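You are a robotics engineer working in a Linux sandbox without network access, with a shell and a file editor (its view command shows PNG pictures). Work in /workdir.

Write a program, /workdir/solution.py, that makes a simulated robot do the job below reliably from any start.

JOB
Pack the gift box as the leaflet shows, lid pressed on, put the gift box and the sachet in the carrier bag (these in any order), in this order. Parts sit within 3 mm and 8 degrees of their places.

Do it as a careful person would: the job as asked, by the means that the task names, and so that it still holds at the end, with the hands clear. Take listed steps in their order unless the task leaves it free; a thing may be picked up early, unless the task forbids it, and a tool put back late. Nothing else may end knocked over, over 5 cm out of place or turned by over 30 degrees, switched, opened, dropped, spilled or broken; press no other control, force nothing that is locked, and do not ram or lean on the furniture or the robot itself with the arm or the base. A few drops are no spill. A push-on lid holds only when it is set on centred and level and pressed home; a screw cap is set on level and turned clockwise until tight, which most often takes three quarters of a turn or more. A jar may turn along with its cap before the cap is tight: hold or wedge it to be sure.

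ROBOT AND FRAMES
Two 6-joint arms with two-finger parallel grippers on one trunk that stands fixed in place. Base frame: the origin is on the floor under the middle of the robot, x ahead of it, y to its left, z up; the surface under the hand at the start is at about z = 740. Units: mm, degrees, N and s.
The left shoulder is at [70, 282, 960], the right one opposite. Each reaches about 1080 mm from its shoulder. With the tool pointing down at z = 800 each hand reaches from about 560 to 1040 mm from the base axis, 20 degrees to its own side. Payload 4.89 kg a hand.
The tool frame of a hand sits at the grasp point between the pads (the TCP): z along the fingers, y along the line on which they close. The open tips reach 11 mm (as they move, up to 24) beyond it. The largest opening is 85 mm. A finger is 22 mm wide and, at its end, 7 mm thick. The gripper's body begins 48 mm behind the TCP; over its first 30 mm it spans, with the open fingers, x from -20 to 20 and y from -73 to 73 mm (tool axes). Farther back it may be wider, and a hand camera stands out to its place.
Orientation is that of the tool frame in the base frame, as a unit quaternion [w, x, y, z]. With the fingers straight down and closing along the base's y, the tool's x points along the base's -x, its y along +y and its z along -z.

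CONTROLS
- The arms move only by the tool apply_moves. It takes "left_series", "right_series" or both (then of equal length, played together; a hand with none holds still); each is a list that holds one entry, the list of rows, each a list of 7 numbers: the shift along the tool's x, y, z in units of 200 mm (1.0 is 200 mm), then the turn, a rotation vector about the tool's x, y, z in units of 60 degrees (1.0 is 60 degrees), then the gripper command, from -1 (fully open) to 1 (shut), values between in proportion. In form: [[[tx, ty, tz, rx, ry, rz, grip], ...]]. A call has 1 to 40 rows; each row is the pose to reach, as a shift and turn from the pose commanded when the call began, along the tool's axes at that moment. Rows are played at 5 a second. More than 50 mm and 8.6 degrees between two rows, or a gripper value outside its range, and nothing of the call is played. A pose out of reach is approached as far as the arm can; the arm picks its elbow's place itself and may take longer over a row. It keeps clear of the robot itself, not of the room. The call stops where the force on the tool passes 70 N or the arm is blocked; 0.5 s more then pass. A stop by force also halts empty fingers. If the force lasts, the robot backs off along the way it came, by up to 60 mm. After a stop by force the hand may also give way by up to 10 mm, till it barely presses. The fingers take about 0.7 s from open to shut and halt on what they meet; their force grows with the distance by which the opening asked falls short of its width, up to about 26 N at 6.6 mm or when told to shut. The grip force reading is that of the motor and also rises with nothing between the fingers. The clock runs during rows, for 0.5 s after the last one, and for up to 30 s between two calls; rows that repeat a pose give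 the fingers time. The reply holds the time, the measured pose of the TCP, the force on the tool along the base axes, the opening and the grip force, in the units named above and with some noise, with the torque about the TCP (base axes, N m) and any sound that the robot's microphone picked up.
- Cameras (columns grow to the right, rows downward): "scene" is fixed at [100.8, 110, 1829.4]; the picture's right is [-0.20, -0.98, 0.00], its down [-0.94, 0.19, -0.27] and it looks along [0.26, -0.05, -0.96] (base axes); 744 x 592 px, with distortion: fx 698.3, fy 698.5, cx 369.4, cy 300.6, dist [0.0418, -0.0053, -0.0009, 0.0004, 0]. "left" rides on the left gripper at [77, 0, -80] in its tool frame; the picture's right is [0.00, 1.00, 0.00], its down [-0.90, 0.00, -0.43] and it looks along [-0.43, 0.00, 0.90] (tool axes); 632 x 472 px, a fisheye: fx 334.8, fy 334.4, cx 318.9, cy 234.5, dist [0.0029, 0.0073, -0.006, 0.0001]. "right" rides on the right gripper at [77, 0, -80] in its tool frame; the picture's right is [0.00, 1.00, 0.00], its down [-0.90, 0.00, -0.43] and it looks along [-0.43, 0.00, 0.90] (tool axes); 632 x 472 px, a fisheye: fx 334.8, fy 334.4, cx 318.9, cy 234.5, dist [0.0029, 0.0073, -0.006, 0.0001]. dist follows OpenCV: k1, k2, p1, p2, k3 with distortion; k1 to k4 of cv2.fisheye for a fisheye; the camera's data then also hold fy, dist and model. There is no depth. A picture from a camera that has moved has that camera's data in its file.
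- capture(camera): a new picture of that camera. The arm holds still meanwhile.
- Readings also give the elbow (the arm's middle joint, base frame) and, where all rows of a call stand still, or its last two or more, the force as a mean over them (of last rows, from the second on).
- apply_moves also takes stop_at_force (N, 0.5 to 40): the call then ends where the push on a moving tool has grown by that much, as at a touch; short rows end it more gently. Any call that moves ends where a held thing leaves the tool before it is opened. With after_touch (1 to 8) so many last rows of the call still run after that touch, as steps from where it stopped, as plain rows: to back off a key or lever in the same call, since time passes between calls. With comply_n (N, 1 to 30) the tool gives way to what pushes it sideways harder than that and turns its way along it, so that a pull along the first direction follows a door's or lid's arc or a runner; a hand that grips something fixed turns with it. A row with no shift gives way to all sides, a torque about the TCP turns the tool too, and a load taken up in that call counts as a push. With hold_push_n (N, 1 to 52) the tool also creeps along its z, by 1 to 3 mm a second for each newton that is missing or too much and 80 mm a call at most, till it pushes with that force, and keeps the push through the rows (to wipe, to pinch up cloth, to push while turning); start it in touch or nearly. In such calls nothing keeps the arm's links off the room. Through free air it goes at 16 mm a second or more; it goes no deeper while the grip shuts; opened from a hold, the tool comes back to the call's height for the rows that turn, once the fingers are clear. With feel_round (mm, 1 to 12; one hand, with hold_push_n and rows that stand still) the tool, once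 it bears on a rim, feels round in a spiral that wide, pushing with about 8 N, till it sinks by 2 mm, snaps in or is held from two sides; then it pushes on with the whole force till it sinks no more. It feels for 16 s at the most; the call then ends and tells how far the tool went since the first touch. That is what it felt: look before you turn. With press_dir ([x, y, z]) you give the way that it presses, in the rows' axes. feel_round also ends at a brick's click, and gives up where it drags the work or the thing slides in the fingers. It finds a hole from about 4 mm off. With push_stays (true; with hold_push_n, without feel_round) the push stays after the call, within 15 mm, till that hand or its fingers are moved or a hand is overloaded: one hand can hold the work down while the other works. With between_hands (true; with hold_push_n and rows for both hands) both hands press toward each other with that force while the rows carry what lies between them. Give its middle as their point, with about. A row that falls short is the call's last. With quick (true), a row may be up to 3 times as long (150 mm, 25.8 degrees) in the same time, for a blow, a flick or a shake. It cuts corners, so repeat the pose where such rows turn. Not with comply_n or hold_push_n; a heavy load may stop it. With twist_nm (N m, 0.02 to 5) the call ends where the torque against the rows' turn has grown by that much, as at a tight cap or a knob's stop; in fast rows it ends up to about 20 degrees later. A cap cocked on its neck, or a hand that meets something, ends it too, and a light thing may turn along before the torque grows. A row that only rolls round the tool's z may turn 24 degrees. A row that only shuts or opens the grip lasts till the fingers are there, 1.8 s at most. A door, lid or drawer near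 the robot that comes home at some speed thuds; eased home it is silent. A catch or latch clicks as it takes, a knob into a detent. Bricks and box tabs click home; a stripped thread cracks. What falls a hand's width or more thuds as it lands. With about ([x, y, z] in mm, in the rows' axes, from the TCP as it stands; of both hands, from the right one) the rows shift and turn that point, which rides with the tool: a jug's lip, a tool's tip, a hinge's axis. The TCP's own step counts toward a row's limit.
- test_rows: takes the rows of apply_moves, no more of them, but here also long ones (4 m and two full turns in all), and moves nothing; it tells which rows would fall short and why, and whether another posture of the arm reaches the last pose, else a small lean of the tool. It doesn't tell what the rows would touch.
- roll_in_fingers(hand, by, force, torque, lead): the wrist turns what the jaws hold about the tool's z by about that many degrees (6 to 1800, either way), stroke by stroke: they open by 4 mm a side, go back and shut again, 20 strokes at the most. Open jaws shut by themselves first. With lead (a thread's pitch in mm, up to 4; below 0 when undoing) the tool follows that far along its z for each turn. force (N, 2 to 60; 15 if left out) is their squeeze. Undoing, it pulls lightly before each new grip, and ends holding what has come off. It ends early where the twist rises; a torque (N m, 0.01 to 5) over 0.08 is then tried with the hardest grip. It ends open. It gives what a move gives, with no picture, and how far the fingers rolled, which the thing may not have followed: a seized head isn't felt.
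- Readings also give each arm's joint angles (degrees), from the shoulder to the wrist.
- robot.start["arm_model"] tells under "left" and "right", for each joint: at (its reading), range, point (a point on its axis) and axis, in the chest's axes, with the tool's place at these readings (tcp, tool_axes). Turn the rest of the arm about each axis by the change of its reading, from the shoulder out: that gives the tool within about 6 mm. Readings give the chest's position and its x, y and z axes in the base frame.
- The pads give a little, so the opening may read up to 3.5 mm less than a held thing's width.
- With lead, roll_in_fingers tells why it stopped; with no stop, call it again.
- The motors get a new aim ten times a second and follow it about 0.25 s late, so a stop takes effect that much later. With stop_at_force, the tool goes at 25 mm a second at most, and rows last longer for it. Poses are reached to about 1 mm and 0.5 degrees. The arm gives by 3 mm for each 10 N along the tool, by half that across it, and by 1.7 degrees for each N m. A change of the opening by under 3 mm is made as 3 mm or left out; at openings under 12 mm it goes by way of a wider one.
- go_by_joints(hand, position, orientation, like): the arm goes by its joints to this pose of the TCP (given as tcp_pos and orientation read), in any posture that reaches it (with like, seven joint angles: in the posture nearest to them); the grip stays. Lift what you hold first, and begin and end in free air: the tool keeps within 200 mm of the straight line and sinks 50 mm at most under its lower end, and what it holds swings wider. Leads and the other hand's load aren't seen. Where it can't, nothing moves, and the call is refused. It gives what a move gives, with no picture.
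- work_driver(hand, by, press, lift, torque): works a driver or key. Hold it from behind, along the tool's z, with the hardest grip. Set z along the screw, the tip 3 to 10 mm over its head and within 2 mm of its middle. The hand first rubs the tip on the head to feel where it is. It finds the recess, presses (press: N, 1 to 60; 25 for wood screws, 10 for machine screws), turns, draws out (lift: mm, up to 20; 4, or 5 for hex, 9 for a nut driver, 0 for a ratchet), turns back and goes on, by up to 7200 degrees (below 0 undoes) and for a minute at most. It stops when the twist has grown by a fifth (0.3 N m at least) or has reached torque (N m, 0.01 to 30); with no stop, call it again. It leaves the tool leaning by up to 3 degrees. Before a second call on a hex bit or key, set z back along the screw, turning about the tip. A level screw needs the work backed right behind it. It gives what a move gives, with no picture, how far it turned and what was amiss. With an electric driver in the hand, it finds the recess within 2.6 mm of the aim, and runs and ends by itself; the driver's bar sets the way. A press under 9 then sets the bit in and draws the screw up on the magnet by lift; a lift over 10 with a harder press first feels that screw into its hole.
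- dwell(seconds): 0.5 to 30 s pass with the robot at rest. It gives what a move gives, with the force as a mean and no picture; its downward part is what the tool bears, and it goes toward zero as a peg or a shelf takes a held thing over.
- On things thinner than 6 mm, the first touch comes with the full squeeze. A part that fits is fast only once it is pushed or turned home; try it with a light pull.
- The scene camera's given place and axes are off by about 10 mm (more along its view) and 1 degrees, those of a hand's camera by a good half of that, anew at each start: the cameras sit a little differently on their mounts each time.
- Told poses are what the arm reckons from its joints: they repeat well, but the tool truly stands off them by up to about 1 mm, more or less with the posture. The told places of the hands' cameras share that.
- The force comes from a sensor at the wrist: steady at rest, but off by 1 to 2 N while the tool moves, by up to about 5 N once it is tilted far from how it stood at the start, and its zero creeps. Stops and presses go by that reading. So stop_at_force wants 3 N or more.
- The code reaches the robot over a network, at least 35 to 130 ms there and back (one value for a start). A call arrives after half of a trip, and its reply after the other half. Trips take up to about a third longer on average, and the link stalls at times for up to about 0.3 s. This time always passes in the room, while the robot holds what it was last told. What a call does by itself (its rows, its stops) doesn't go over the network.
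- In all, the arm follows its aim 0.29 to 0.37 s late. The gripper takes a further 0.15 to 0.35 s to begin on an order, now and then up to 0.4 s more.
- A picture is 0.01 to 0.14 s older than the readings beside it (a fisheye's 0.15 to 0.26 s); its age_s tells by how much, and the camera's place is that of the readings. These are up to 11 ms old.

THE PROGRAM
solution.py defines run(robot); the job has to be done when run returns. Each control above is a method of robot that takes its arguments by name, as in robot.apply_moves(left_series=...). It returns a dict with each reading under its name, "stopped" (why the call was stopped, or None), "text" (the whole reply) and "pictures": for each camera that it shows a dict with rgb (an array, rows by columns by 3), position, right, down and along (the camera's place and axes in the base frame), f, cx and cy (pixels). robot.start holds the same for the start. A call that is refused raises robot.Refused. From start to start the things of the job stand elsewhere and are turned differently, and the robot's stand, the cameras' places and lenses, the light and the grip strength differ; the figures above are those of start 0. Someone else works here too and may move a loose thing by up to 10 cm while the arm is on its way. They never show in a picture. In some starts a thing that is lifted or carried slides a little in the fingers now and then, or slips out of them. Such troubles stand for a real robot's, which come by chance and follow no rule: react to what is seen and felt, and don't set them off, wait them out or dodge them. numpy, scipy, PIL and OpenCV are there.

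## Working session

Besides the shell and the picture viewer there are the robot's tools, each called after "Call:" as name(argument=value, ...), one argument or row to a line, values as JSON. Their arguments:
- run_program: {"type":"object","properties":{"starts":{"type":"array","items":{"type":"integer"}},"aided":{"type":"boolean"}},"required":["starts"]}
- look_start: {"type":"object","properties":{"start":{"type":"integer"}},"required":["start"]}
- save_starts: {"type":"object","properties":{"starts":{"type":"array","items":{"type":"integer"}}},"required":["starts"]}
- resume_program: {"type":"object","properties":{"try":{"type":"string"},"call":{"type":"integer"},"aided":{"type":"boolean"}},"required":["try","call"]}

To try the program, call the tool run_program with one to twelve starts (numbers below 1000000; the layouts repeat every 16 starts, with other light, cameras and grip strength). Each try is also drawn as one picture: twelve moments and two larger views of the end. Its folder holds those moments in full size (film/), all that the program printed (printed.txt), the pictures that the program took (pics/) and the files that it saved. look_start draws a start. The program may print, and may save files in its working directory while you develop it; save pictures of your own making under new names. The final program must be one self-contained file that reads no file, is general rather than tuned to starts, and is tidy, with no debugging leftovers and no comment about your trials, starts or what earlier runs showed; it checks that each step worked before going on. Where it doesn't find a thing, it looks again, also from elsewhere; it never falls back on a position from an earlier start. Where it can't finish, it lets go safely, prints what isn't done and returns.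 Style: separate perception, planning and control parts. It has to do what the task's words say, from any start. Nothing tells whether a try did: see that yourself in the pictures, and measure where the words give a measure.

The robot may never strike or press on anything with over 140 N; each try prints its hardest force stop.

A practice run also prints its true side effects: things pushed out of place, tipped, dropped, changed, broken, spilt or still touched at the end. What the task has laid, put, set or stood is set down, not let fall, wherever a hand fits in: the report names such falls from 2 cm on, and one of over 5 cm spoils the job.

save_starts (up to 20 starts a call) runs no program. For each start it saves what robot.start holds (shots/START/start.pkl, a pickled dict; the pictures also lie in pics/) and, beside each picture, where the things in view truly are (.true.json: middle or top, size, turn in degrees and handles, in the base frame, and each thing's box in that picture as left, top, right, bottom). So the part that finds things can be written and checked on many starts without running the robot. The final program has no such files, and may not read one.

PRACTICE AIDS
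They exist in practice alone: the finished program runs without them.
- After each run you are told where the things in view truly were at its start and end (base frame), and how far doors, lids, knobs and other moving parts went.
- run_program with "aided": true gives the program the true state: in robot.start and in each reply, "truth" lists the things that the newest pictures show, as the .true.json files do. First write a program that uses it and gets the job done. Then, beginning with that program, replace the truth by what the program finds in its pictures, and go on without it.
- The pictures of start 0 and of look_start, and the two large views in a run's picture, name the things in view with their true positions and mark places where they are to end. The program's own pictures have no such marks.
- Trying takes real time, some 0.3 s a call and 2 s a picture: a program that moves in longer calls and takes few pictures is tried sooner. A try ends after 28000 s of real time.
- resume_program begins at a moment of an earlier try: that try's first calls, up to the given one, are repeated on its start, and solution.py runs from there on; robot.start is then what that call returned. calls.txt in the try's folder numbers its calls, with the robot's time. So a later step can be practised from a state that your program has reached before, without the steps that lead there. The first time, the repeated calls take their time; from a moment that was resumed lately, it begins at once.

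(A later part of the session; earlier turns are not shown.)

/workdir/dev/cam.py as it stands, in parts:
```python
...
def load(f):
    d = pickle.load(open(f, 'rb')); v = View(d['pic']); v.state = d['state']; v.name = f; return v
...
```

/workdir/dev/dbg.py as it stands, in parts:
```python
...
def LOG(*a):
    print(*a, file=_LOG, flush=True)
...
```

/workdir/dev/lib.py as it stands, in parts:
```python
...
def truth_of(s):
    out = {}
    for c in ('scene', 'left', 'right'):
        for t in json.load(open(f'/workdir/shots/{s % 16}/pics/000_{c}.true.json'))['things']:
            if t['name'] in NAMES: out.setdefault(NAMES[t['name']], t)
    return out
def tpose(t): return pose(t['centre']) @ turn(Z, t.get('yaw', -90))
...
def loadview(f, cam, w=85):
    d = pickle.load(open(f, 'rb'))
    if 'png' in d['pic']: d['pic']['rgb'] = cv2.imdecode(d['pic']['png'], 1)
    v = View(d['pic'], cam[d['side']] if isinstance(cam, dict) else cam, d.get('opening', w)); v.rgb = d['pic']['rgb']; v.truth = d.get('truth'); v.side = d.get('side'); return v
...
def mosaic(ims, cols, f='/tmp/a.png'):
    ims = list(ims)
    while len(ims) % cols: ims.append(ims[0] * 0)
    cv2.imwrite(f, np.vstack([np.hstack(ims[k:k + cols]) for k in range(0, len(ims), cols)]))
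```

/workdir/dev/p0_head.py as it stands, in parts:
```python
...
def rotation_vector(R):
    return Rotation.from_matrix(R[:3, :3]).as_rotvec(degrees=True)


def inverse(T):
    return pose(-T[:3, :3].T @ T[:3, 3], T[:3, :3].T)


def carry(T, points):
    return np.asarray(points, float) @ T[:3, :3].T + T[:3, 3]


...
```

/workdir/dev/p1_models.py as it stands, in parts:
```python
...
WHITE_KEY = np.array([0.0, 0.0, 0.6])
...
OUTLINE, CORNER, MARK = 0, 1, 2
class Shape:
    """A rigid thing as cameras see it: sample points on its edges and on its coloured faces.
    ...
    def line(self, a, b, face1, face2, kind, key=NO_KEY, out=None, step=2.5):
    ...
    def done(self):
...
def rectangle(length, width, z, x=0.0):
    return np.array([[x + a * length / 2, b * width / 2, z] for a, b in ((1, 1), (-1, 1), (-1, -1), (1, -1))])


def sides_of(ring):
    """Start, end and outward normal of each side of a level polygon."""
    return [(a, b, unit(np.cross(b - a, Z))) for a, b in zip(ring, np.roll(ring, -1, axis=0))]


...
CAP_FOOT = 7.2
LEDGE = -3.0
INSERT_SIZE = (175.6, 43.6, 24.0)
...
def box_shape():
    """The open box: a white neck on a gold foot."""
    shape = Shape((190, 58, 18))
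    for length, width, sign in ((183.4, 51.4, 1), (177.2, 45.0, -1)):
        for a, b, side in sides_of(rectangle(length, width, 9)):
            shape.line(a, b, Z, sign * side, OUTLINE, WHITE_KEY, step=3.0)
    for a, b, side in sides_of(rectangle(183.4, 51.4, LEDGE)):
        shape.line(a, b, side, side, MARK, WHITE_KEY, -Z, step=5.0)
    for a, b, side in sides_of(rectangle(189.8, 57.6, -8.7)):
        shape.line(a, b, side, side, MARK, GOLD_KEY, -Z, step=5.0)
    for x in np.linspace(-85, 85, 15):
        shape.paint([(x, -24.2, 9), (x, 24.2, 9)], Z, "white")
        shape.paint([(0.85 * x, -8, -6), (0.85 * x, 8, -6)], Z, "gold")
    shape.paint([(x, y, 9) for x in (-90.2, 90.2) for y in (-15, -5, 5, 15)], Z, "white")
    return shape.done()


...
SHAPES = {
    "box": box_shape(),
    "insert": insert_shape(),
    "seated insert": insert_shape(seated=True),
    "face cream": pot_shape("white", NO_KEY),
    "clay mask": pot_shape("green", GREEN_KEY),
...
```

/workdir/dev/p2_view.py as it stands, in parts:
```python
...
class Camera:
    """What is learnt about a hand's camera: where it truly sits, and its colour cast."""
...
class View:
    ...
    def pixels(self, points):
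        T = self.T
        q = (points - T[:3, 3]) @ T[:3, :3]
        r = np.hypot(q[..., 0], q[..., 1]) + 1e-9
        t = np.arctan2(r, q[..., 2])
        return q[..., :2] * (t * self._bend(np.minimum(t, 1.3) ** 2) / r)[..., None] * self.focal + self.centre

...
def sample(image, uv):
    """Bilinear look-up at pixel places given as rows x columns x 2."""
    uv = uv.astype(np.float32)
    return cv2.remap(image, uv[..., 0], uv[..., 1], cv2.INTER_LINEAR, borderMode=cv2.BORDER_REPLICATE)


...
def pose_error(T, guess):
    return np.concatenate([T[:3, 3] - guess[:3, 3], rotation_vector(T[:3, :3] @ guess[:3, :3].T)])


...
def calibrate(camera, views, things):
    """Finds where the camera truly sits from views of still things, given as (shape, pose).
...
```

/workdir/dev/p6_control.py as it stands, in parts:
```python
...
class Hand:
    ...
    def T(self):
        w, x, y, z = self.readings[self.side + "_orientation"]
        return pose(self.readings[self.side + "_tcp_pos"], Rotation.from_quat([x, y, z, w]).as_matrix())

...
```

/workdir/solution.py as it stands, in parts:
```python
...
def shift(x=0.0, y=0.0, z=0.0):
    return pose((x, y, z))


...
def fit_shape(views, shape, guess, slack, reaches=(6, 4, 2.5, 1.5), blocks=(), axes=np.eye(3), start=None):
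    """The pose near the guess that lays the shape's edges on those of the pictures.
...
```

```bash
cd /workdir; cat dev/p2_view.py dev/p6_control.py
```

```text
# ======================================================================================
# Perception
# ======================================================================================

@dataclass
class Camera:
    """What is learnt about a hand's camera: where it truly sits, and its colour cast."""
    correction: np.ndarray = field(default_factory=lambda: np.eye(4))
    gain: np.ndarray = field(default_factory=lambda: np.ones(3))
    margin: float = 8.0


class View:
    """One picture of a hand's fisheye camera with the hand's pose and opening."""

    def __init__(self, picture, camera, opening):
        self.camera = camera
        self.raw = cv2.GaussianBlur(np.asarray(picture["rgb"], np.float32), (0, 0), 0.7)
        axes = np.column_stack([picture["right"], picture["down"], picture["along"]])
        self.told = pose(picture["position"], Rotation.from_matrix(axes).as_matrix())
        self.tool = self.told @ inverse(CAMERA_MOUNT)
        self.focal = np.array([picture["f"], picture.get("fy", picture["f"])])
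        self.centre = np.array([picture["cx"], picture["cy"]])
        self.lens = np.array(picture["dist"][:4])
        self.hand = [part.moved(self.tool) for part in finger_blocks(opening)[:10] + PALM[:1]]

    @property
    def T(self):
        return self.told @ self.camera.correction

    def _bend(self, t2):
        k = self.lens
        return 1 + t2 * (k[0] + t2 * (k[1] + t2 * (k[2] + t2 * k[3])))

    def pixels(self, points):
        T = self.T
        q = (points - T[:3, 3]) @ T[:3, :3]
        r = np.hypot(q[..., 0], q[..., 1]) + 1e-9
        t = np.arctan2(r, q[..., 2])
        return q[..., :2] * (t * self._bend(np.minimum(t, 1.3) ** 2) / r)[..., None] * self.focal + self.centre

    def rays(self, pixels):
        m = (np.asarray(pixels, float) - self.centre) / self.focal
        d = np.linalg.norm(m, axis=-1) + 1e-9
        t = d
        for _ in range(4):
            t = d / self._bend(t * t)
        return np.concatenate([m * (np.sin(t) / d)[..., None], np.cos(t)[..., None]], -1) @ self.T[:3, :3].T

    def slopes(self, points):
        """Pixels of points and their change for each mm along the base axes (n x 2 x 3)."""
        uv = self.pixels(points[:, None] + np.vstack([np.zeros(3), 0.01 * np.eye(3)]))
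        return uv[:, 0], (uv[:, 1:] - uv[:, :1]).transpose(0, 2, 1) / 0.01

    def framed(self, uv, border=3):
        height, width = self.raw.shape[:2]
        inside = ((uv > border) & (uv < (width - 1 - border, height - 1 - border))).all(axis=-1)
        return inside & (np.linalg.norm((uv - self.centre) / self.focal, axis=-1) < 1.04)

    def shows(self, points, blocks=()):
        """Which points are in the picture and hidden neither by the hand nor by the blocks."""
        eye = self.T[:3, 3]
        seen = self.framed(self.pixels(points))
        for part in self.hand:
            seen &= ~part.hides(eye, points, self.camera.margin)
        for part in blocks:
            seen &= ~part.hides(eye, points, 1.0)
        return seen


def sample(image, uv):
    """Bilinear look-up at pixel places given as rows x columns x 2."""
    uv = uv.astype(np.float32)
    return cv2.remap(image, uv[..., 0], uv[..., 1], cv2.INTER_LINEAR, borderMode=cv2.BORDER_REPLICATE)


# ---- Fitting a shape's edges to pictures ---------------------------------------------

@dataclass
class Edges:
    """Model points in view, and how far along their normals the picture's edges lie from them."""
    index: np.ndarray
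    points: np.ndarray
    gradient: np.ndarray
    offset: np.ndarray
    weight: np.ndarray
    expected: np.ndarray


def find_edges(view, shape, T, reach, blocks=()):
    to_eye = unit(carry(inverse(T), view.T[:3, 3]) - shape.at)
    facing1, facing2 = (to_eye * shape.face1).sum(1), (to_eye * shape.face2).sum(1)
    outline = (facing1 > 0) != (facing2 > 0)
    marked = (shape.kind == MARK) & (facing1 > 0.2)
    crease = (shape.kind == CORNER) & (np.minimum(facing1, facing2) > 0.15)
    index = np.flatnonzero(outline | marked | crease)
    index = index[view.shows(carry(T, shape.at[index]), blocks)]
    if not len(index):
        return Edges(index, np.zeros((0, 3)), np.zeros((0, 3)), *np.zeros((3, 0)))
    points = carry(T, shape.at[index])
    uv, slopes = view.slopes(points)
    along = unit(np.einsum("nij,nj->ni", slopes, shape.along[index] @ T[:3, :3].T))
    normal = along[:, ::-1] * (1, -1)
    outward = np.einsum("nij,nj->ni", slopes, shape.out[index] @ T[:3, :3].T)
    normal *= np.where((normal * outward).sum(1) < 0, -1, 1)[:, None]

    steps = np.arange(-np.ceil(reach) - 3, np.ceil(reach) + 3.5)
    line = uv[:, None] + steps[:, None] * normal[:, None]
    profile = sum(sample(view.raw, line + side * along[:, None]) for side in (-1.2, 0, 1.2)) / 3 * view.camera.gain
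    strength = np.linalg.norm(profile[:, 2:] - profile[:, :-2], axis=2)
    key = shape.key[index] * ~crease[index, None]
    fall = np.einsum("nsc,nc->ns", profile[:, :-4] - profile[:, 4:], key)
    gate = np.where(key.any(axis=1)[:, None], np.clip(fall / 8, 0, 1), 1)
    before, here, after = strength[:, :-2], strength[:, 1:-1], strength[:, 2:]
    quality = np.where((here >= before) & (here > after), gate * here / (here + 12), 0)
    best = np.argmax(quality * np.exp(-0.5 * (steps[2:-2] / reach) ** 2), axis=1)
    rows = np.arange(len(index))
    a, b, c = before[rows, best], here[rows, best], after[rows, best]
    offset = steps[2:-2][best] + np.clip(0.5 * (a - c) / (a - 2 * b + c - 1e-6), -0.5, 0.5)
    expected = np.where(crease[index], 0.3, 1.0)
    weight = expected * np.clip((quality[rows, best] - 0.2) / 0.35, 0, 1)
    return Edges(index, points, np.einsum("ni,nij->nj", normal, slopes), offset, weight, expected)


def pose_slopes(edges, about):
    """How the edges' offsets change with a shift and a turn about a point, in base axes."""
    return np.hstack([edges.gradient, np.radians(np.cross(edges.points - about, edges.gradient))])


def robust_weights(edges, left_over, reach):
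    return edges.weight / (1 + (left_over / max(0.5, 0.3 * reach)) ** 2) ** 2 / EDGE_NOISE ** 2


def nudged(T, step):
    return pose(T[:3, 3] + step[:3], twist(step)[:3, :3] @ T[:3, :3])


def pose_error(T, guess):
    return np.concatenate([T[:3, 3] - guess[:3, 3], rotation_vector(T[:3, :3] @ guess[:3, :3].T)])


EDGE_NOISE = 1.5


@dataclass
class Fit:
    T: np.ndarray
    support: float
    count: int
    spread: np.ndarray


def fit_shape(views, shape, guess, slack, reaches=(6, 4, 2.5, 1.5), blocks=(), axes=np.eye(3), start=None):
    """The pose near the guess that lays the shape's edges on those of the pictures.

    slack gives the guess's uncertainty: shifts along and turns about the given axes.
    """
    frame = np.kron(np.eye(2), axes)
    prior = frame @ np.diag(1 / np.square(slack)) @ frame.T
    T = (guess if start is None else start).copy()
    for reach in reaches:
        found = [find_edges(view, shape, T, reach, blocks) for view in views]
        edges = Edges(*(np.concatenate([getattr(e, name) for e in found]) for name in Edges.__annotations__))
        slopes, error, step = pose_slopes(edges, T[:3, 3]), pose_error(T, guess), np.zeros(6)
        for width in (2 * reach, reach, reach):
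            weighted = slopes.T * robust_weights(edges, edges.offset - slopes @ step, width)
            normal = weighted @ slopes + prior
            step = np.linalg.solve(normal, weighted @ edges.offset - prior @ error)
        T = nudged(T, step)
    close = np.exp(-0.5 * ((edges.offset - slopes @ step) / 0.9) ** 2)
    support = float((edges.weight * close).sum() / (edges.expected.sum() + 3))
    return Fit(T, support, len(edges.index), np.sqrt(np.diag(frame.T @ np.linalg.inv(normal) @ frame)))


def calibrate(camera, views, things):
    """Finds where the camera truly sits from views of still things, given as (shape, pose).

    Returns the things' refined poses and the support of the view that fits worst.
    """
    poses = [T.copy() for _, T in things]
    size = 6 + 6 * len(things)
    prior = np.diag(1 / np.square([6, 6, 6, 1, 1, 1] + [30, 30, 30, 10, 10, 10] * len(things)))
    for reach in (14, 10, 7, 5, 3, 2, 1.5, 1.5):
        rows = []
        for number, view in enumerate(views):
            for k, (shape, _) in enumerate(things):
                edges = find_edges(view, shape, poses[k], reach)
                slopes = np.zeros((len(edges.index), size))
                slopes[:, :6] = -pose_slopes(edges, view.T[:3, 3]) @ np.kron(np.eye(2), view.T[:3, :3])
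                slopes[:, 6 + 6 * k:12 + 6 * k] = pose_slopes(edges, poses[k][:3, 3])
                rows.append((edges, slopes, number))
        error = np.concatenate([pose_error(camera.correction, np.eye(4)), np.zeros(size - 6)])
        step = np.zeros(size)
        for width in (2 * reach, reach, reach):
            normal, right = prior.copy(), -prior @ error
            for edges, slopes, _ in rows:
                weighted = slopes.T * robust_weights(edges, edges.offset - slopes @ step, width)
                normal, right = normal + weighted @ slopes, right + weighted @ edges.offset
            step = np.linalg.solve(normal, right)
        camera.correction = camera.correction @ twist(step[:6])
        poses = [nudged(T, step[6 + 6 * k:12 + 6 * k]) for k, T in enumerate(poses)]
    hits, expected = np.zeros(len(views)), np.full(len(views), 3.0)
    for edges, slopes, number in rows:
        hits[number] += (edges.weight * np.exp(-0.5 * ((edges.offset - slopes @ step) / 0.9) ** 2)).sum()
        expected[number] += edges.expected.sum()
    return poses, hits / expected


# ======================================================================================
# Control
# ======================================================================================

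class Dropped(Trouble):
    """What the hand held has left it."""


def eased(start, end, step, turn_step=7.5, spin=None):
    """Poses on a straight line that start and end gently; step is the most mm for a row."""
    between, degrees = orientation_path(start, end, spin)
    length = np.linalg.norm(end[:3, 3] - start[:3, 3])
    count = int(np.ceil(max(length / step, degrees / turn_step, 1e-3) * 1.5))
    t = np.arange(1, count + 1) / count
    return [pose(start[:3, 3] + s * (end[:3, 3] - start[:3, 3]), between(s)) for s in t * t * (3 - 2 * t)]


def as_rows(base, poses, grip):
    """Rows for apply_moves or test_rows; the turns run on smoothly past half a turn."""
    rows, last = [], np.zeros(3)
    for T in poses:
        relative = inverse(base) @ T
        turning = rotation_vector(relative)
        last = min((turning, turning - 360 * unit(turning)), key=lambda v: np.linalg.norm(v - last))
        rows.append([*map(float, relative[:3, 3] / 200), *map(float, last / 60), grip])
    return rows


class Hand:
    """One arm with its gripper and its camera."""

    def __init__(self, robot, side, readings):
        self.robot, self.side, self.readings = robot, side, readings
        self.camera = Camera()
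        self.grip = float(np.clip(1 - 2 * self.opening / WIDEST, -1, 1))

    @property
    def T(self):
        w, x, y, z = self.readings[self.side + "_orientation"]
        return pose(self.readings[self.side + "_tcp_pos"], Rotation.from_quat([x, y, z, w]).as_matrix())

    @property
    def opening(self):
        return float(self.readings[self.side + "_opening"])

    @property
    def squeeze(self):
        return float(self.readings[self.side + "_gripper_force"])

    @property
    def force(self):
        return np.array(self.readings[self.side + "_ft_force"], float)

    @property
    def joints(self):
        return np.array(self.readings[self.side + "_joint angles"], float)

    def _send(self, rows, **options):
        try:
            reply = self.robot.apply_moves(**{self.side + "_series": [rows]}, **options)
        except self.robot.Refused as refusal:
            raise Trouble(f"a move was refused: {refusal}") from refusal
        self.readings.update({key: value for key, value in reply.items() if key != "pictures"})
        return reply["stopped"]

    def play(self, poses, base=None, **options):
        """Goes through the poses; returns why the robot stopped early, or None."""
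        base = self.T if base is None else base
        while poses:
            count = 1
            while count < min(40, len(poses)) and apart(base, poses[count])[1] < 150:
                count += 1
            stopped = self._send(as_rows(base, poses[:count], self.grip), **options)
            if stopped:
                return stopped
            base, poses = poses[count - 1], poses[count:]
        return None

    def glide(self, T, step=30.0, base=None):
        base = self.T if base is None else base
        return self.play(eased(base, T, step) + [T, T], base)

    def feel(self, T, force, step=2.0, base=None):
        """Goes slowly to T, or till something pushes back with that force; True at a touch."""
        base = self.T if base is None else base
        between, degrees = orientation_path(base, T)
        count = int(np.ceil(max(apart(base, T)[0] / step, degrees / 3, 1)))
        line = [pose(base[:3, 3] + s * (T[:3, 3] - base[:3, 3]), between(s)) for s in np.arange(1, count + 1) / count]
        return self.play(line + [T], base, stop_at_force=force)

    def fingers(self, opening):
        self.grip = float(np.clip(1 - 2 * opening / WIDEST, -1, 1))
        return self._send([[0.0] * 6 + [self.grip]] * 2)

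    def look(self):
        picture = self.robot.capture(camera=self.side)["pictures"][self.side]
        return View(picture, self.camera, self.opening)
```

```bash
cd /workdir; cat dev/mech.py dev/dbg.py dev/lib.py
```

```text
NAMES = {'gift box': 'box', 'black box insert': 'insert', 'mini face cream pot': 'face cream', 'mini clay mask pot': 'clay mask', 'mini night cream pot': 'night cream', 'pink guest soap': 'soap', 'small thank-you tag': 'tag', 'gold box lid': 'lid', 'sachet': 'sachet', 'carrier bag': 'bag'}
def run(robot):
    rd = {k: v for k, v in robot.start.items() if k != 'pictures'}
    L, R = Hand(robot, 'left', rd), Hand(robot, 'right', rd)
    W = {NAMES[t['name']]: pose(t['centre']) @ turn(Z, t.get('yaw', -90)) for t in robot.start['truth'] if t['name'] in NAMES}
    def go(h, T, top=900):
        a = h.T.copy(); a[2, 3] = max(a[2, 3], top); b = T.copy(); b[2, 3] = max(T[2, 3], top)
        spin = lean_and_yaw(T)[1] - lean_and_yaw(a)[1]
        h.play(eased(h.T, a, 40) + eased(a, b, 45, spin=spin) + eased(b, T, 35) + [T, T])
    def viewpose(tgt, yaw, pitch, d):
        T = tool_down((0, 0, 0), yaw, pitch)
        return pose(tgt - carry(T, CAMERA_MOUNT[:3, 3] + d * unit([-0.3, 0, 0.95]))) @ T
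    def cal(h, sg):
        mid = (W['insert'][:3, 3] + W['box'][:3, 3]) / 2; V = []
        for yaw, pitch, d in [(-85 * sg, 15, 270), (-85 * sg, -10, 190), (0, -20, 260), (0, 15, 210), (80 * sg, 10, 240)]:
            go(h, viewpose(mid, yaw, pitch, d)); V.append(h.look())
        P, s = calibrate(h.camera, V, [(SHAPES[n], W[n]) for n in ('insert', 'box')])
        W['insert'], W['box'] = P; h.camera.margin = 2
        LOG('cal', pose_error(h.camera.correction, np.eye(4)), s, P[0][:3, 3], P[1][:3, 3])
    go(L, tool_down((380, 420, 1050))); cal(R, -1); go(R, tool_down((350, -400, 1100)), 1100); cal(L, 1)
    def grasp(tip, closing, width):
        z = -Z; y = np.array(closing, float)
        return pose(np.array(tip) - tip_reach(width) * z, np.column_stack([np.cross(y, z), y, z]))
    def choose(Ts, yaw): return min(Ts, key=lambda T: abs(wrap(lean_and_yaw(T)[1] - yaw)))
    def pick(h, n, tips, closings, width, opening, yaw, shut=0):
        G = min([grasp(t, c, width) for t, c in zip(tips, closings)], key=lambda G: abs(wrap(lean_and_yaw(W[n] @ G)[1] - yaw)))
        h.fingers(max(opening, 60))
        go(h, W[n] @ G @ shift(z=-75)); v1 = h.look()
        sh = SHAPES[n if n != 'pack' else 'lid']
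        f = fit_shape([v1], sh, W[n], [5, 5, 1.5, 4, 4, 4], (10, 6, 4, 2.5, 1.5)); W[n] = f.T; LOG(n, 'hover', f.T[:3, 3], f.support)
        h.glide(W[n] @ G @ shift(z=-30)); v2 = h.look()
        f = fit_shape([v1, v2], sh, W[n], [5, 5, 1.5, 4, 4, 4]); W[n] = f.T; LOG(n, 'near', f.T[:3, 3], f.support, rotation_vector(f.T))
        h.fingers(opening)
        h.feel(W[n] @ G, 6, 4); h.fingers(shut)
        held = inverse(h.T) @ W[n]
        h.glide(shift(z=45) @ h.T, 15); v = h.look()
        f = fit_shape([v], sh, v.tool @ held, [3, 0.5, 1.5, 1, 5, 1], axes=v.tool[:3, :3])
        LOG(n, 'held', pose_error(inverse(v.tool) @ f.T, held), f.support, f.spread)
        return inverse(v.tool) @ f.T
    def place(h, n, held, base, rels, yaw, depth, opening, force=5):
        rel = min(rels, key=lambda r: abs(wrap(lean_and_yaw(W[base] @ r @ inverse(held))[1] - yaw)))
        V = []
        for up in ([(0, 0, depth + 55), (0, 0, depth + 6)] if n != 'lid' else [(0, 75, depth + 30), (0, 40, depth + 8)]):
            go(h, W[base] @ pose(up) @ rel @ inverse(held), 0 if V else 900); v = h.look(); V.append(v)
            f = fit_shape([v], SHAPES[n], v.tool @ held, [3, 0.5, 1.5, 1, 5, 1], axes=v.tool[:3, :3])
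            LOG(n, 'held', pose_error(inverse(v.tool) @ f.T, held), f.support); held = inverse(v.tool) @ f.T
            bl = [Block(f.T, SHAPES[n].size / 2)] + [Block(W[k], SHAPES[k].size / 2) for k in done if k != base and k != 'insert']
            f = fit_shape([v], SHAPES[base], W[base], [3, 3, 0.5, 0.3, 0.3, 2], blocks=bl)
            LOG(base, 'seen', pose_error(f.T, W[base]), f.support, f.count, f.spread); W[base] = f.T
        goal = W[base] @ rel @ inverse(held)
        h.glide(shift(z=depth + 3) @ goal, 15, v.tool); LOG('err', pose_error(h.T, shift(z=depth + 3) @ goal))
        h.glide(shift(z=depth + 3) @ goal, 15); LOG('err', pose_error(h.T, shift(z=depth + 3) @ goal))
        st = h.feel(shift(z=-5) @ goal, force); LOG(n, 'seated', pose_error(h.T, goal), st)
        if n == 'lid':
            h.look()
            h.play([h.T] * 10, hold_push_n=15); LOG(n, 'pushed', pose_error(h.T, goal))
            h.play([h.T] * 10, hold_push_n=28); LOG(n, 'pushed', pose_error(h.T, goal))
        h.fingers(opening); h.glide(h.T @ shift(z=-60), 15); h.fingers(70); v = h.look()
        f = fit_shape([v], SHAPES[n], W[base] @ rel, [3, 3, 3, 3, 3, 3]); W[n] = f.T; done.append(n)
        LOG(n, 'check', pose_error(inverse(W[base]) @ f.T, rel), f.support)
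    done = []
    two = [np.eye(4), turn(Z, 180)]
    held = pick(L, 'insert', [(-2.75, 0, -1)] * 2, [X, -X], 14, 28, 0)
    place(L, 'insert', held, 'box', [shift(z=6) @ r for r in two[:1]], 0, 15, 24)
    ring = [turn(Z, a) for a in range(0, 360, 5)]
    for n, x in zip(['face cream', 'clay mask', 'night cream'], WELLS_X):
        held = pick(L, n, [(0, 0, 6.5)] * 72, [r[:3, 0] for r in ring], 34, 52, 0)
        place(L, n, held, 'insert', [shift(x, 0, 8) @ r for r in ring], -90, 24, 44)
    held = pick(L, 'soap', [(0, 0, 6.5)] * 2, [Y, -Y], 32, 50, 0)
    place(L, 'soap', held, 'insert', [shift(POCKET_X, 0, 8) @ r for r in two], 90, 24, 42)
    held = pick(L, 'tag', [(0, 0, 10)] * 2, [Y, -Y], 2, 16, -80)
    place(L, 'tag', held, 'insert', [shift(SLOT_X, 0, 8) @ turn(Z, 90) @ r for r in two], 0, 24, 12.5, 4)
    held = pick(L, 'lid', [(10, 0, 2), (-10, 0, 2)], [-Y, Y], 58, 72, -90)
    place(L, 'lid', held, 'insert', [shift(0, 0, 12) @ r for r in two], -90, 40, 68)
    go(L, tool_down((380, 420, 1050)))
    go(R, tool_down((400, -100, 1050), 0), 1100); R.look()
    _pk.dump((W, L.camera.correction, R.camera.correction), open('state.pkl', 'wb'))

# ---- development hooks ----
import pickle as _pk, time as _tm
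np.set_printoptions(precision=2, suppress=True, linewidth=170)
_LOG = open('log.txt', 'w'); _N = [0, 0]; _T0 = _tm.time()
def LOG(*a):
    print(*a, file=_LOG, flush=True)
class _Spy:
    def __init__(s, r): s.r = r; s.start = r.start; s.Refused = r.Refused; s.last = dict(r.start)
    def __getattr__(s, name):
        def call(**kw):
            _N[0] += 1
            rep = getattr(s.r, name)(**kw)
            if name == 'capture':
                c = kw['camera']; p = dict(rep['pictures'][c]); rgb = np.asarray(p.pop('rgb'))
                p['png'] = cv2.imencode('.png', rgb)[1]
                _pk.dump({'pic': p, 'opening': s.last.get(c + '_opening'), 'side': c, 'truth': rep.get('truth')}, open('v%03d.pkl' % _N[0], 'wb'))
                LOG('#%d' % _N[0], 'capture', c)
            elif name == 'test_rows':
                if 'every row' not in rep['text']: LOG('#%d' % _N[0], 'test', rep['text'][:200])
            else:
                s.last.update(rep)
                h = 'left' if 'left_series' in kw or kw.get('hand') == 'left' else 'right'
                extra = [l for l in rep['text'].split('\n') if not l.startswith(('left', 'right', 'chest', 'clock')) or 'short' in l]
                LOG('#%d' % _N[0], 't%.1f' % rep['clock'], h, {k: v for k, v in kw.items() if 'series' not in k} or '', rep[h + '_tcp_pos'], 'F', rep[h + '_ft_force'], 'w', rep[h + '_opening'], rep[h + '_gripper_force'], rep['stopped'] or '', extra or '')
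            return rep
        return call
_run = run
def run(robot):
    try: _run(_Spy(robot))
    finally: LOG('real', round(_tm.time() - _T0))
import glob, pickle, json, sys, time, os
src = ''.join(open(f).read() for f in sorted(glob.glob('/workdir/dev/p[0-9]*_*.py')))
exec(compile(src, 'sol', 'exec'), globals())
np.set_printoptions(precision=2, suppress=True, linewidth=170)
NAMES = {'gift box': 'box', 'black box insert': 'insert', 'mini face cream pot': 'face cream', 'mini clay mask pot': 'clay mask', 'mini night cream pot': 'night cream', 'pink guest soap': 'soap', 'small thank-you tag': 'tag', 'gold box lid': 'lid', 'sachet': 'sachet', 'carrier bag': 'bag'}
def truth_of(s):
    out = {}
    for c in ('scene', 'left', 'right'):
        for t in json.load(open(f'/workdir/shots/{s % 16}/pics/000_{c}.true.json'))['things']:
            if t['name'] in NAMES: out.setdefault(NAMES[t['name']], t)
    return out
def tpose(t): return pose(t['centre']) @ turn(Z, t.get('yaw', -90))
def toolpose(st, h):
    q = st[h + '_orientation']; return pose(st[h + '_tcp_pos'], Rotation.from_quat(list(q[1:]) + [q[0]]).as_matrix())
def loadview(f, cam, w=85):
    d = pickle.load(open(f, 'rb'))
    if 'png' in d['pic']: d['pic']['rgb'] = cv2.imdecode(d['pic']['png'], 1)
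    v = View(d['pic'], cam[d['side']] if isinstance(cam, dict) else cam, d.get('opening', w)); v.rgb = d['pic']['rgb']; v.truth = d.get('truth'); v.side = d.get('side'); return v
def overlay(view, items, scale=3, size=None, centre=None, gamma=0.8, blocks=()):
    im = cv2.resize((255 * np.clip(view.raw / 255, 0, 1) ** gamma).astype(np.uint8)[..., ::-1].copy(), None, fx=scale, fy=scale, interpolation=cv2.INTER_CUBIC)
    for shape, T in items:
        e = find_edges(view, shape, T, 1.5, blocks)
        for uv, w, o in zip(view.pixels(e.points), e.weight / e.expected, e.offset):
            cv2.circle(im, tuple(int(round(x * 4)) for x in (uv + 0.5) * scale - 0.5), 4, (0, 255, 0) if w > 0.3 and abs(o) < 1 else (0, 0, 255), -1, shift=2)
    if size:
        c = (view.pixels(items[0][1][:3, 3]) if centre is None else np.array(centre)) * scale
        im = cv2.getRectSubPix(im, size, (float(c[0]), float(c[1])))
    return im
def mosaic(ims, cols, f='/tmp/a.png'):
    ims = list(ims)
    while len(ims) % cols: ims.append(ims[0] * 0)
    cv2.imwrite(f, np.vstack([np.hstack(ims[k:k + cols]) for k in range(0, len(ims), cols)]))
```

```bash
cd /workdir; cat runs/004_start14/log.txt | cut -c1-170 | grep -v "^#[0-9]* t" | head -90; ls runs/004_start14 | head -60
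```

```text
#3 capture right
#5 capture right
#7 capture right
#9 capture right
#11 capture right
cal [ 0.75 -1.53 -3.33 -0.13  0.35 -0.49] [0.95 0.94 0.9  0.92 0.95] [511.   -46.94 758.3 ] [590.78 -44.2  755.29]
#14 capture left
#16 capture left
#18 capture left
#20 capture left
#22 capture left
cal [-9.89  1.94 -4.26 -0.09  0.74  0.22] [0.93 0.91 0.93 0.96 0.96] [511.61 -45.56 757.6 ] [591.45 -43.27 754.6 ]
#25 capture left
insert hover [511.7  -45.23 757.69] 0.9251205339233857
#27 capture left
insert near [511.79 -45.12 757.84] 0.8749387364572083 [  0.32  -0.38 -88.13]
#32 capture left
insert held [-0.05 -0.02 -0.42  0.09 -0.6   0.01] 0.8364479800085072 [0.1  0.14 0.14 0.19 0.32 0.12]
#34 capture left
insert held [ 0.   -0.04  0.04 -0.04  0.03  0.01] 0.7963926578094799
box seen [-0.03  0.3  -0.01  0.01 -0.07  0.12] 0.8293813563762654 115 [0.17 0.32 0.35 0.3  0.29 0.16]
#36 capture left
insert held [ 0.34 -0.   -0.02 -0.08  0.9  -0.06] 0.6763328190395291
box seen [ 0.39  0.07 -0.07  0.   -0.13 -0.14] 0.9210536890222573 101 [0.18 0.55 0.4  0.3  0.27 0.15]
err [-0.37  0.12 -0.18  0.32  0.    0.14]
err [-0.27  0.22 -0.08 -0.26  0.11  0.14]
insert seated [ 0.73 -0.18  1.62 -0.02 -0.    0.03] stopped in row 11 (left hand): the force on the tool changed by as much as was asked; the commanded pose now lies on t
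#43 capture left
insert check [ 0.66  0.56  1.54 -0.07  0.08  0.15] 0.775060146489428
#46 capture left
face cream hover [477.37 193.96 766.78] 0.812554543754788
#48 capture left
face cream near [476.7  193.8  768.03] 0.8315389765098754 [ -0.02   0.19 -74.28]
#53 capture left
face cream held [ 0.04 -0.37  0.03 -0.1  -0.32  0.01] 0.9135152800863389 [0.33 0.14 0.49 0.4  0.49 1.  ]
#55 capture left
face cream held [-0.12 -0.    0.31  0.21  0.31  0.02] 0.8699111584964909
insert seen [ 0.5  -0.5  -0.1   0.08 -0.01  0.13] 0.8446768448831095 168 [0.22 0.3  0.4  0.22 0.29 0.17]
#57 capture left
face cream held [-0.1   0.02  0.13 -0.02  0.    0.02] 0.862838069636982
insert seen [ 0.06 -0.19  0.01  0.02 -0.   -0.11] 0.8305209357726895 188 [0.16 0.4  0.38 0.2  0.29 0.15]
err [-0.02  0.02 -0.3   0.17 -0.11  0.11]
err [-0.12  0.02  0.3   0.25  0.13 -0.38]
face cream seated [ 0.48  0.22  1.4  -0.24  0.29  0.11] stopped in row 17 (left hand): the force on the tool changed by as much as was asked; the commanded pose now lies 
#64 capture left
face cream check [ 1.58 -0.04  1.13 -1.19 -1.85 -0.02] 0.7334217639032932
#67 capture left
clay mask hover [439.08  71.53 766.75] 0.8352199981860285
#69 capture left
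clay mask near [438.8   71.53 767.54] 0.8189463257891126 [  0.2   -0.25 -83.21]
#74 capture left
clay mask held [ 0.2  -0.23  0.05 -0.01 -0.2  -0.  ] 0.802741415667366 [0.51 0.17 0.55 0.46 0.71 1.  ]
#76 capture left
clay mask held [ 0.12 -0.02  0.19  0.18  0.71  0.01] 0.7984466294940243
insert seen [-0.02  0.23  0.04  0.02  0.01  0.8 ] 0.7537743635582703 92 [0.43 0.23 0.48 0.29 0.3  0.44]
#78 capture left
clay mask held [ 0.14 -0.01 -0.04  0.03  0.31  0.01] 0.7181637674505834
insert seen [-0.48 -0.23  0.09 -0.04 -0.02 -0.54] 0.8217288234554327 159 [0.16 0.22 0.31 0.24 0.29 0.14]
err [-0.29 -0.24  0.15 -0.09 -0.16 -0.08]
err [-0.29 -0.24  0.15 -0.09 -0.16 -0.08]
clay mask seated [-0.39  0.06  1.15 -0.09 -0.16 -0.08] stopped in row 17 (left hand): the force on the tool changed by as much as was asked; the commanded pose now lies o
#85 capture left
clay mask check [ 0.66  0.32  1.25  1.48 -0.2   0.07] 0.629588995238886
#88 capture left
night cream hover [620.06 117.41 766.22] 0.65615333641537
#90 capture left
night cream near [619.95 117.5  766.63] 0.6381153309765889 [-1.85 -0.69 -6.34]
#95 capture left
night cream held [ 0.19  0.12  0.25 -0.51  0.45  0.01] 0.6664822412501081 [0.41 0.18 0.6  0.51 0.63 1.  ]
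#97 capture left
night cream held [-0.15  0.05  0.   -0.12 -0.3   0.  ] 0.6463697874242467
insert seen [-0.5   0.17  0.1   0.   -0.    0.01] 0.78483199014412 112 [0.18 0.25 0.46 0.3  0.3  0.21]
#99 capture left
night cream held [-0.12 -0.02  0.24  0.12  0.14 -0.01] 0.6510471222693504
insert seen [ 0.11 -0.59 -0.13  0.06 -0.01 -0.41] 0.7705261317289913 77 [0.18 0.23 0.34 0.27 0.3  0.21]
err [-0.04  0.03 -0.76  0.29 -0.01 -0.05]
err [-0.04  0.23  0.04 -0.2   0.14 -0.05]
night cream seated [-0.04 -0.07  0.34  0.29 -0.01 -0.05] stopped in row 17 (left hand): the force on the tool changed by as much as was asked; the commanded pose now lies
#106 capture left
night cream check [ 0.55  0.55  0.19 -0.56 -2.08 -0.03] 0.5393661368190251
#109 capture left
soap hover [360.69 113.42 748.18] 0.35018338321614034
#111 capture left
soap near [361.75 113.8  748.03] 0.36925393801637835 [ -2.37  -8.49 133.95]
#116 capture left
soap held [-0.24 -0.02 -0.    0.01 -0.06 -0.  ] 0.014695001928059757 [1.84 0.47 1.5  1.   4.96 1.  ]
#118 capture left
soap held [0.94 0.06 0.14 0.03 0.9  0.03] 0.19995119333181013
insert seen [ 1.48  0.48  0.04 -0.01  0.01 -0.19] 0.7980378004218903 164 [0.27 0.26 0.46 0.29 0.3  0.27]
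#120 capture left
calls.txt
film
film.png
log.txt
pics
printed.txt
solution.py
state.pkl
v003.pkl
v005.pkl
v007.pkl
v009.pkl
v011.pkl
v014.pkl
v016.pkl
v018.pkl
v020.pkl
v022.pkl
v025.pkl
v027.pkl
v032.pkl
v034.pkl
v036.pkl
v043.pkl
v046.pkl
v048.pkl
v053.pkl
v055.pkl
v057.pkl
v064.pkl
v067.pkl
v069.pkl
v074.pkl
v076.pkl
v078.pkl
v085.pkl
v088.pkl
v090.pkl
v095.pkl
v097.pkl
v099.pkl
v106.pkl
v109.pkl
v111.pkl
v116.pkl
v118.pkl
v120.pkl
v127.pkl
v131.pkl
v133.pkl
v138.pkl
v140.pkl
v142.pkl
v149.pkl
v152.pkl
v154.pkl
v159.pkl
v161.pkl
v163.pkl
v167.pkl
```

View /workdir/start0/pics/000_scene.png

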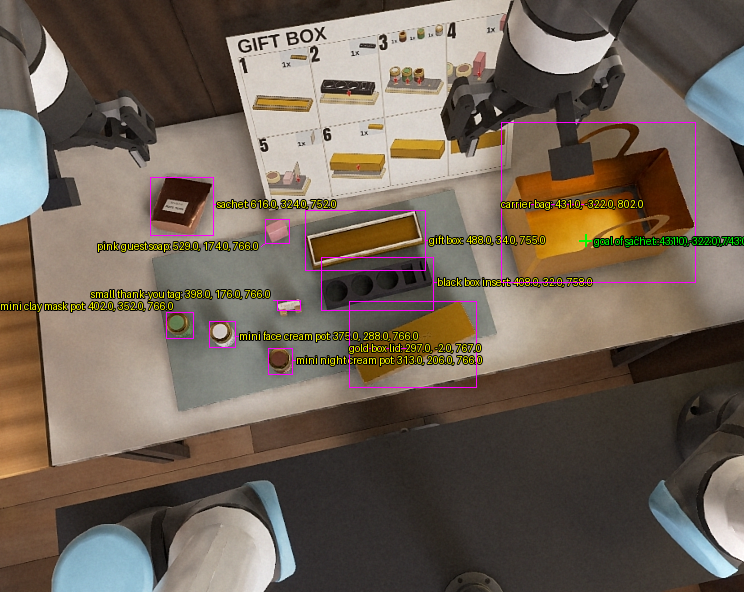

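```bash
cd /workdir; cat > /tmp/t1.py <<'E'
exec(open('/workdir/dev/lib.py').read())
W, cl, cr = pickle.load(open('runs/004_start14/state.pkl','rb'))
cams={'left':Camera(cl,margin=2),'right':Camera(cr,margin=2)}
V=[loadview(f'runs/004_start14/v{n:03d}.pkl',cams) for n in (14,16,18,20,22)]
tr=truth_of(14); print(tr['box'], tr['insert'])
def only_rim():
    shape = Shape((190, 58, 18))
    for length, width, sign in ((183.4, 51.4, 1), (177.2, 45.0, -1)):
        for a, b, side in sides_of(rectangle(length, width, 9)):
            shape.line(a, b, Z, sign * side, OUTLINE, WHITE_KEY, step=3.0)
    return shape.done()
rim=only_rim()
P,s=calibrate(cams['left'],V,[(SHAPES['insert'],tpose(tr['insert'])),(rim,tpose(tr['box']))]); print(pose_error(cams['left'].correction,np.eye(4)),s,P[0][:3,3],P[1][:3,3],rotation_vector(P[1]))
B=P[1]
# rectify side walls: for each view sample the plane y=+-25.7 (neck) and y=+-29 as function of z
out=[]
for v in V:
    eye=carry(inverse(B),v.T[:3,3]); print(eye)
    for ax,half in ((1,25.7),(0,91.7)):
        sg=np.sign(eye[ax]); 
        if abs(eye[ax])<half+25: continue
        zs=np.arange(14,-22,-0.25); 
        ts=np.linspace(-80,80,300) if ax==1 else np.linspace(-20,20,300)
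        Pn=np.zeros((len(zs),300,3)); Pn[...,2]=zs[:,None]; Pn[...,ax]=sg*half; Pn[...,1-ax]=ts
        im=sample(v.raw,v.pixels(carry(B,Pn)))
        prof=im.mean(1); g=np.linalg.norm(prof[2:]-prof[:-2],axis=1)
        pk=[(zs[i+1],round(float(g[i]),1)) for i in range(1,len(g)-1) if g[i]>g[i-1] and g[i]>=g[i+1] and g[i]>1.5]
        slope=(eye[2])/(abs(eye[ax])-half)
        print('  ax',ax,'slope',round(slope,2),pk)
        out.append(im[...,::-1].clip(0,255).astype(np.uint8))
mosaic([cv2.resize(o,None,fx=1.3,fy=2) for o in out],3)
E
python3 /tmp/t1.py
```

```text
{'name': 'gift box', 'centre': [591.0, -43.0, 755.0], 'size': [190.0, 58.0, 18.0], 'yaw': -88.0, 'tilt': 0, 'foot_top_z': [746.0, 764.0], 'box': [341, 232, 451, 280]} {'name': 'black box insert', 'centre': [511.0, -45.0, 758.0], 'size': [176.0, 44.0, 24.0], 'yaw': -88.0, 'tilt': 0, 'foot_top_z': [746.0, 770.0], 'box': [353, 273, 458, 317]}
[-9.89  1.89 -4.23 -0.1   0.74  0.23] [0.93 0.91 0.93 0.96 0.96] [511.61 -45.55 757.58] [591.45 -43.29 754.55] [ -0.3   -0.03 -88.23]
[ -7.99 -51.6  276.54]
  ax 1 slope 10.68 [(np.float64(13.0), 3.7), (np.float64(12.0), 3.7), (np.float64(10.5), 3.9), (np.float64(9.5), 3.8), (np.float64(8.75), 3.8), (np.float64(7.5), 3.7), (np.float64(6.75), 3.8), (np.float64(5.75), 3.6), (np.float64(5.0), 3.5), (np.float64(3.75), 3.3), (np.float64(3.0), 3.2), (np.float64(2.25), 3.1), (np.float64(-0.5), 2.6)]
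[-86.23 -55.96 175.75]
  ax 1 slope 5.81 [(np.float64(11.75), 8.4), (np.float64(3.25), 3.6), (np.float64(2.5), 3.6), (np.float64(-20.0), 5.3), (np.float64(-20.75), 5.3)]
[   5.76 -201.08  212.36]
  ax 1 slope 1.21 [(np.float64(12.5), 32.3), (np.float64(9.0), 25.2), (np.float64(1.0), 10.2), (np.float64(-5.0), 3.1), (np.float64(-12.5), 7.1)]
[ 12.18 -49.42 215.77]
[ 33.04 -37.24 244.95]
```

```bash
cd /workdir; sed -i 's/^LEDGE = -3.0/LEDGE = 1.0/; s/rectangle(189.8, 57.6, -8.7)/rectangle(189.8, 57.6, -8.5)/' dev/p1_models.py
python3 - <<'E'
exec(open('/workdir/dev/lib.py').read())
for s in (3,5):
    tr=truth_of(s); print(s)
    for k,t in tr.items(): print('  ',k,t['centre'],t.get('yaw'),t['tilt'],t['size'])
E
python3 - <<'E'
s=open('/workdir/dev/mech.py').read()
s=s.replace("shift(z=6) @ r for r in two[:1]","shift(z=7) @ r for r in two[:1]")
s=s.replace("""    done = []
    two""","""    done = []
    _pk.dump((W, L.camera.correction, R.camera.correction), open('state0.pkl', 'wb'))
    two""")
s=s.replace("""            f = fit_shape([v], SHAPES[base], W[base], [3, 3, 0.5, 0.3, 0.3, 2], blocks=bl)""",
"""            f = fit_shape([v], SHAPES['seated insert' if base == 'insert' else base], W[base], [1, 1, 0.5, 0.3, 0.3, 1], (3, 2, 1.5), blocks=bl)""")
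s=s.replace("""f = fit_shape([v], SHAPES[n], W[base] @ rel, [3, 3, 3, 3, 3, 3])""","""f = fit_shape([v], SHAPES['seated insert' if n == 'insert' else n], W[base] @ rel, [2, 2, 2, 2, 2, 2], (4, 2.5, 1.5))""")
s=s.replace("""            LOG(n, 'held', pose_error(inverse(v.tool) @ f.T, held), f.support); held = inverse(v.tool) @ f.T""","""            LOG(n, 'held', pose_error(inverse(v.tool) @ f.T, held), f.support); held = inverse(v.tool) @ f.T if n != 'tag' else held""")
s=s.replace("""        return inverse(v.tool) @ f.T
""","""        return inverse(v.tool) @ f.T if n != 'tag' else held
""")
s=s.replace("[shift(0, 0, 12) @ r for r in two], -90, 40, 68)","[shift(0, 0, 14.5) @ r for r in two], -90, 40, 68)")
open('/workdir/dev/mech.py','w').write(s)
E
cat dev/p[0-6]*_*.py dev/mech.py dev/dbg.py > solution.py
```

```text
3
   box [601.0, -104.0, 755.0] 83.0 0 [190.0, 58.0, 18.0]
   insert [504.0, -123.0, 758.0] -92.0 0 [176.0, 44.0, 24.0]
   face cream [388.0, 38.0, 766.0] 48.0 0 [34.0, 34.0, 40.0]
   clay mask [530.0, 159.0, 766.0] 30.0 0 [34.0, 34.0, 40.0]
   night cream [443.0, 99.0, 766.0] -102.0 0 [34.0, 34.0, 40.0]
   soap [599.0, 65.0, 766.0] 64.0 0 [16.0, 32.0, 40.0]
   tag [503.0, 22.0, 766.0] -92.0 0 [34.0, 2.0, 40.0]
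   lid [382.0, -151.0, 767.0] -102.0 0 [190.0, 58.0, 41.0]Traceback (most recent call last):
  File "<stdin>", line 4, in <module>
KeyError: 'tilt'
```

```bash
cd /workdir; sed -i 's/for r in two\[:1\]/for r in two/' dev/mech.py; cat dev/p[0-6]*_*.py dev/mech.py dev/dbg.py > solution.py
```

```text
(no output)
```

Call:
run_program(
  starts=[3],
  aided=true,
)

```text
start 3: the program ran to its end; ended at 331 s after 177 calls; force stops 0; side effects: none; picture: runs/005_start3/film.png
truly, at the start (base frame, mm): gift box middle [601.0, -104.0, 755.0], turned 83.0 degrees; black box insert middle [504.0, -123.0, 758.0], turned -92.0 degrees; mini face cream pot middle [388.0, 38.0, 766.0], turned 48.0 degrees; mini clay mask pot middle [530.0, 159.0, 766.0], turned 30.0 degrees; mini night cream pot middle [443.0, 99.0, 766.0], turned -102.0 degrees; pink guest soap middle [599.0, 65.0, 766.0], turned 64.0 degrees; small thank-you tag middle [503.0, 22.0, 766.0], turned -92.0 degrees; gold box lid middle [382.0, -151.0, 767.0], turned -102.0 degrees; carrier bag middle [531.0, -472.0, 802.0]; sachet middle [614.0, 175.0, 794.0], turned -86.0 degrees
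truly, at the end (base frame, mm): gift box middle [602.0, -103.0, 755.0], turned 83.0 degrees; gold box lid middle [602.0, -103.0, 776.0], turned -97.0 degrees; carrier bag middle [531.0, -472.0, 802.0]; sachet middle [614.0, 175.0, 794.0], turned -86.0 degrees; gift kit board middle [511.0, -33.0, 751.0], turned -92.0 degrees; red tape gun middle [540.0, 577.0, 769.0], turned 10.0 degrees; gift box leaflet middle [766.0, -187.0, 873.0], turned -90.0 degrees
```

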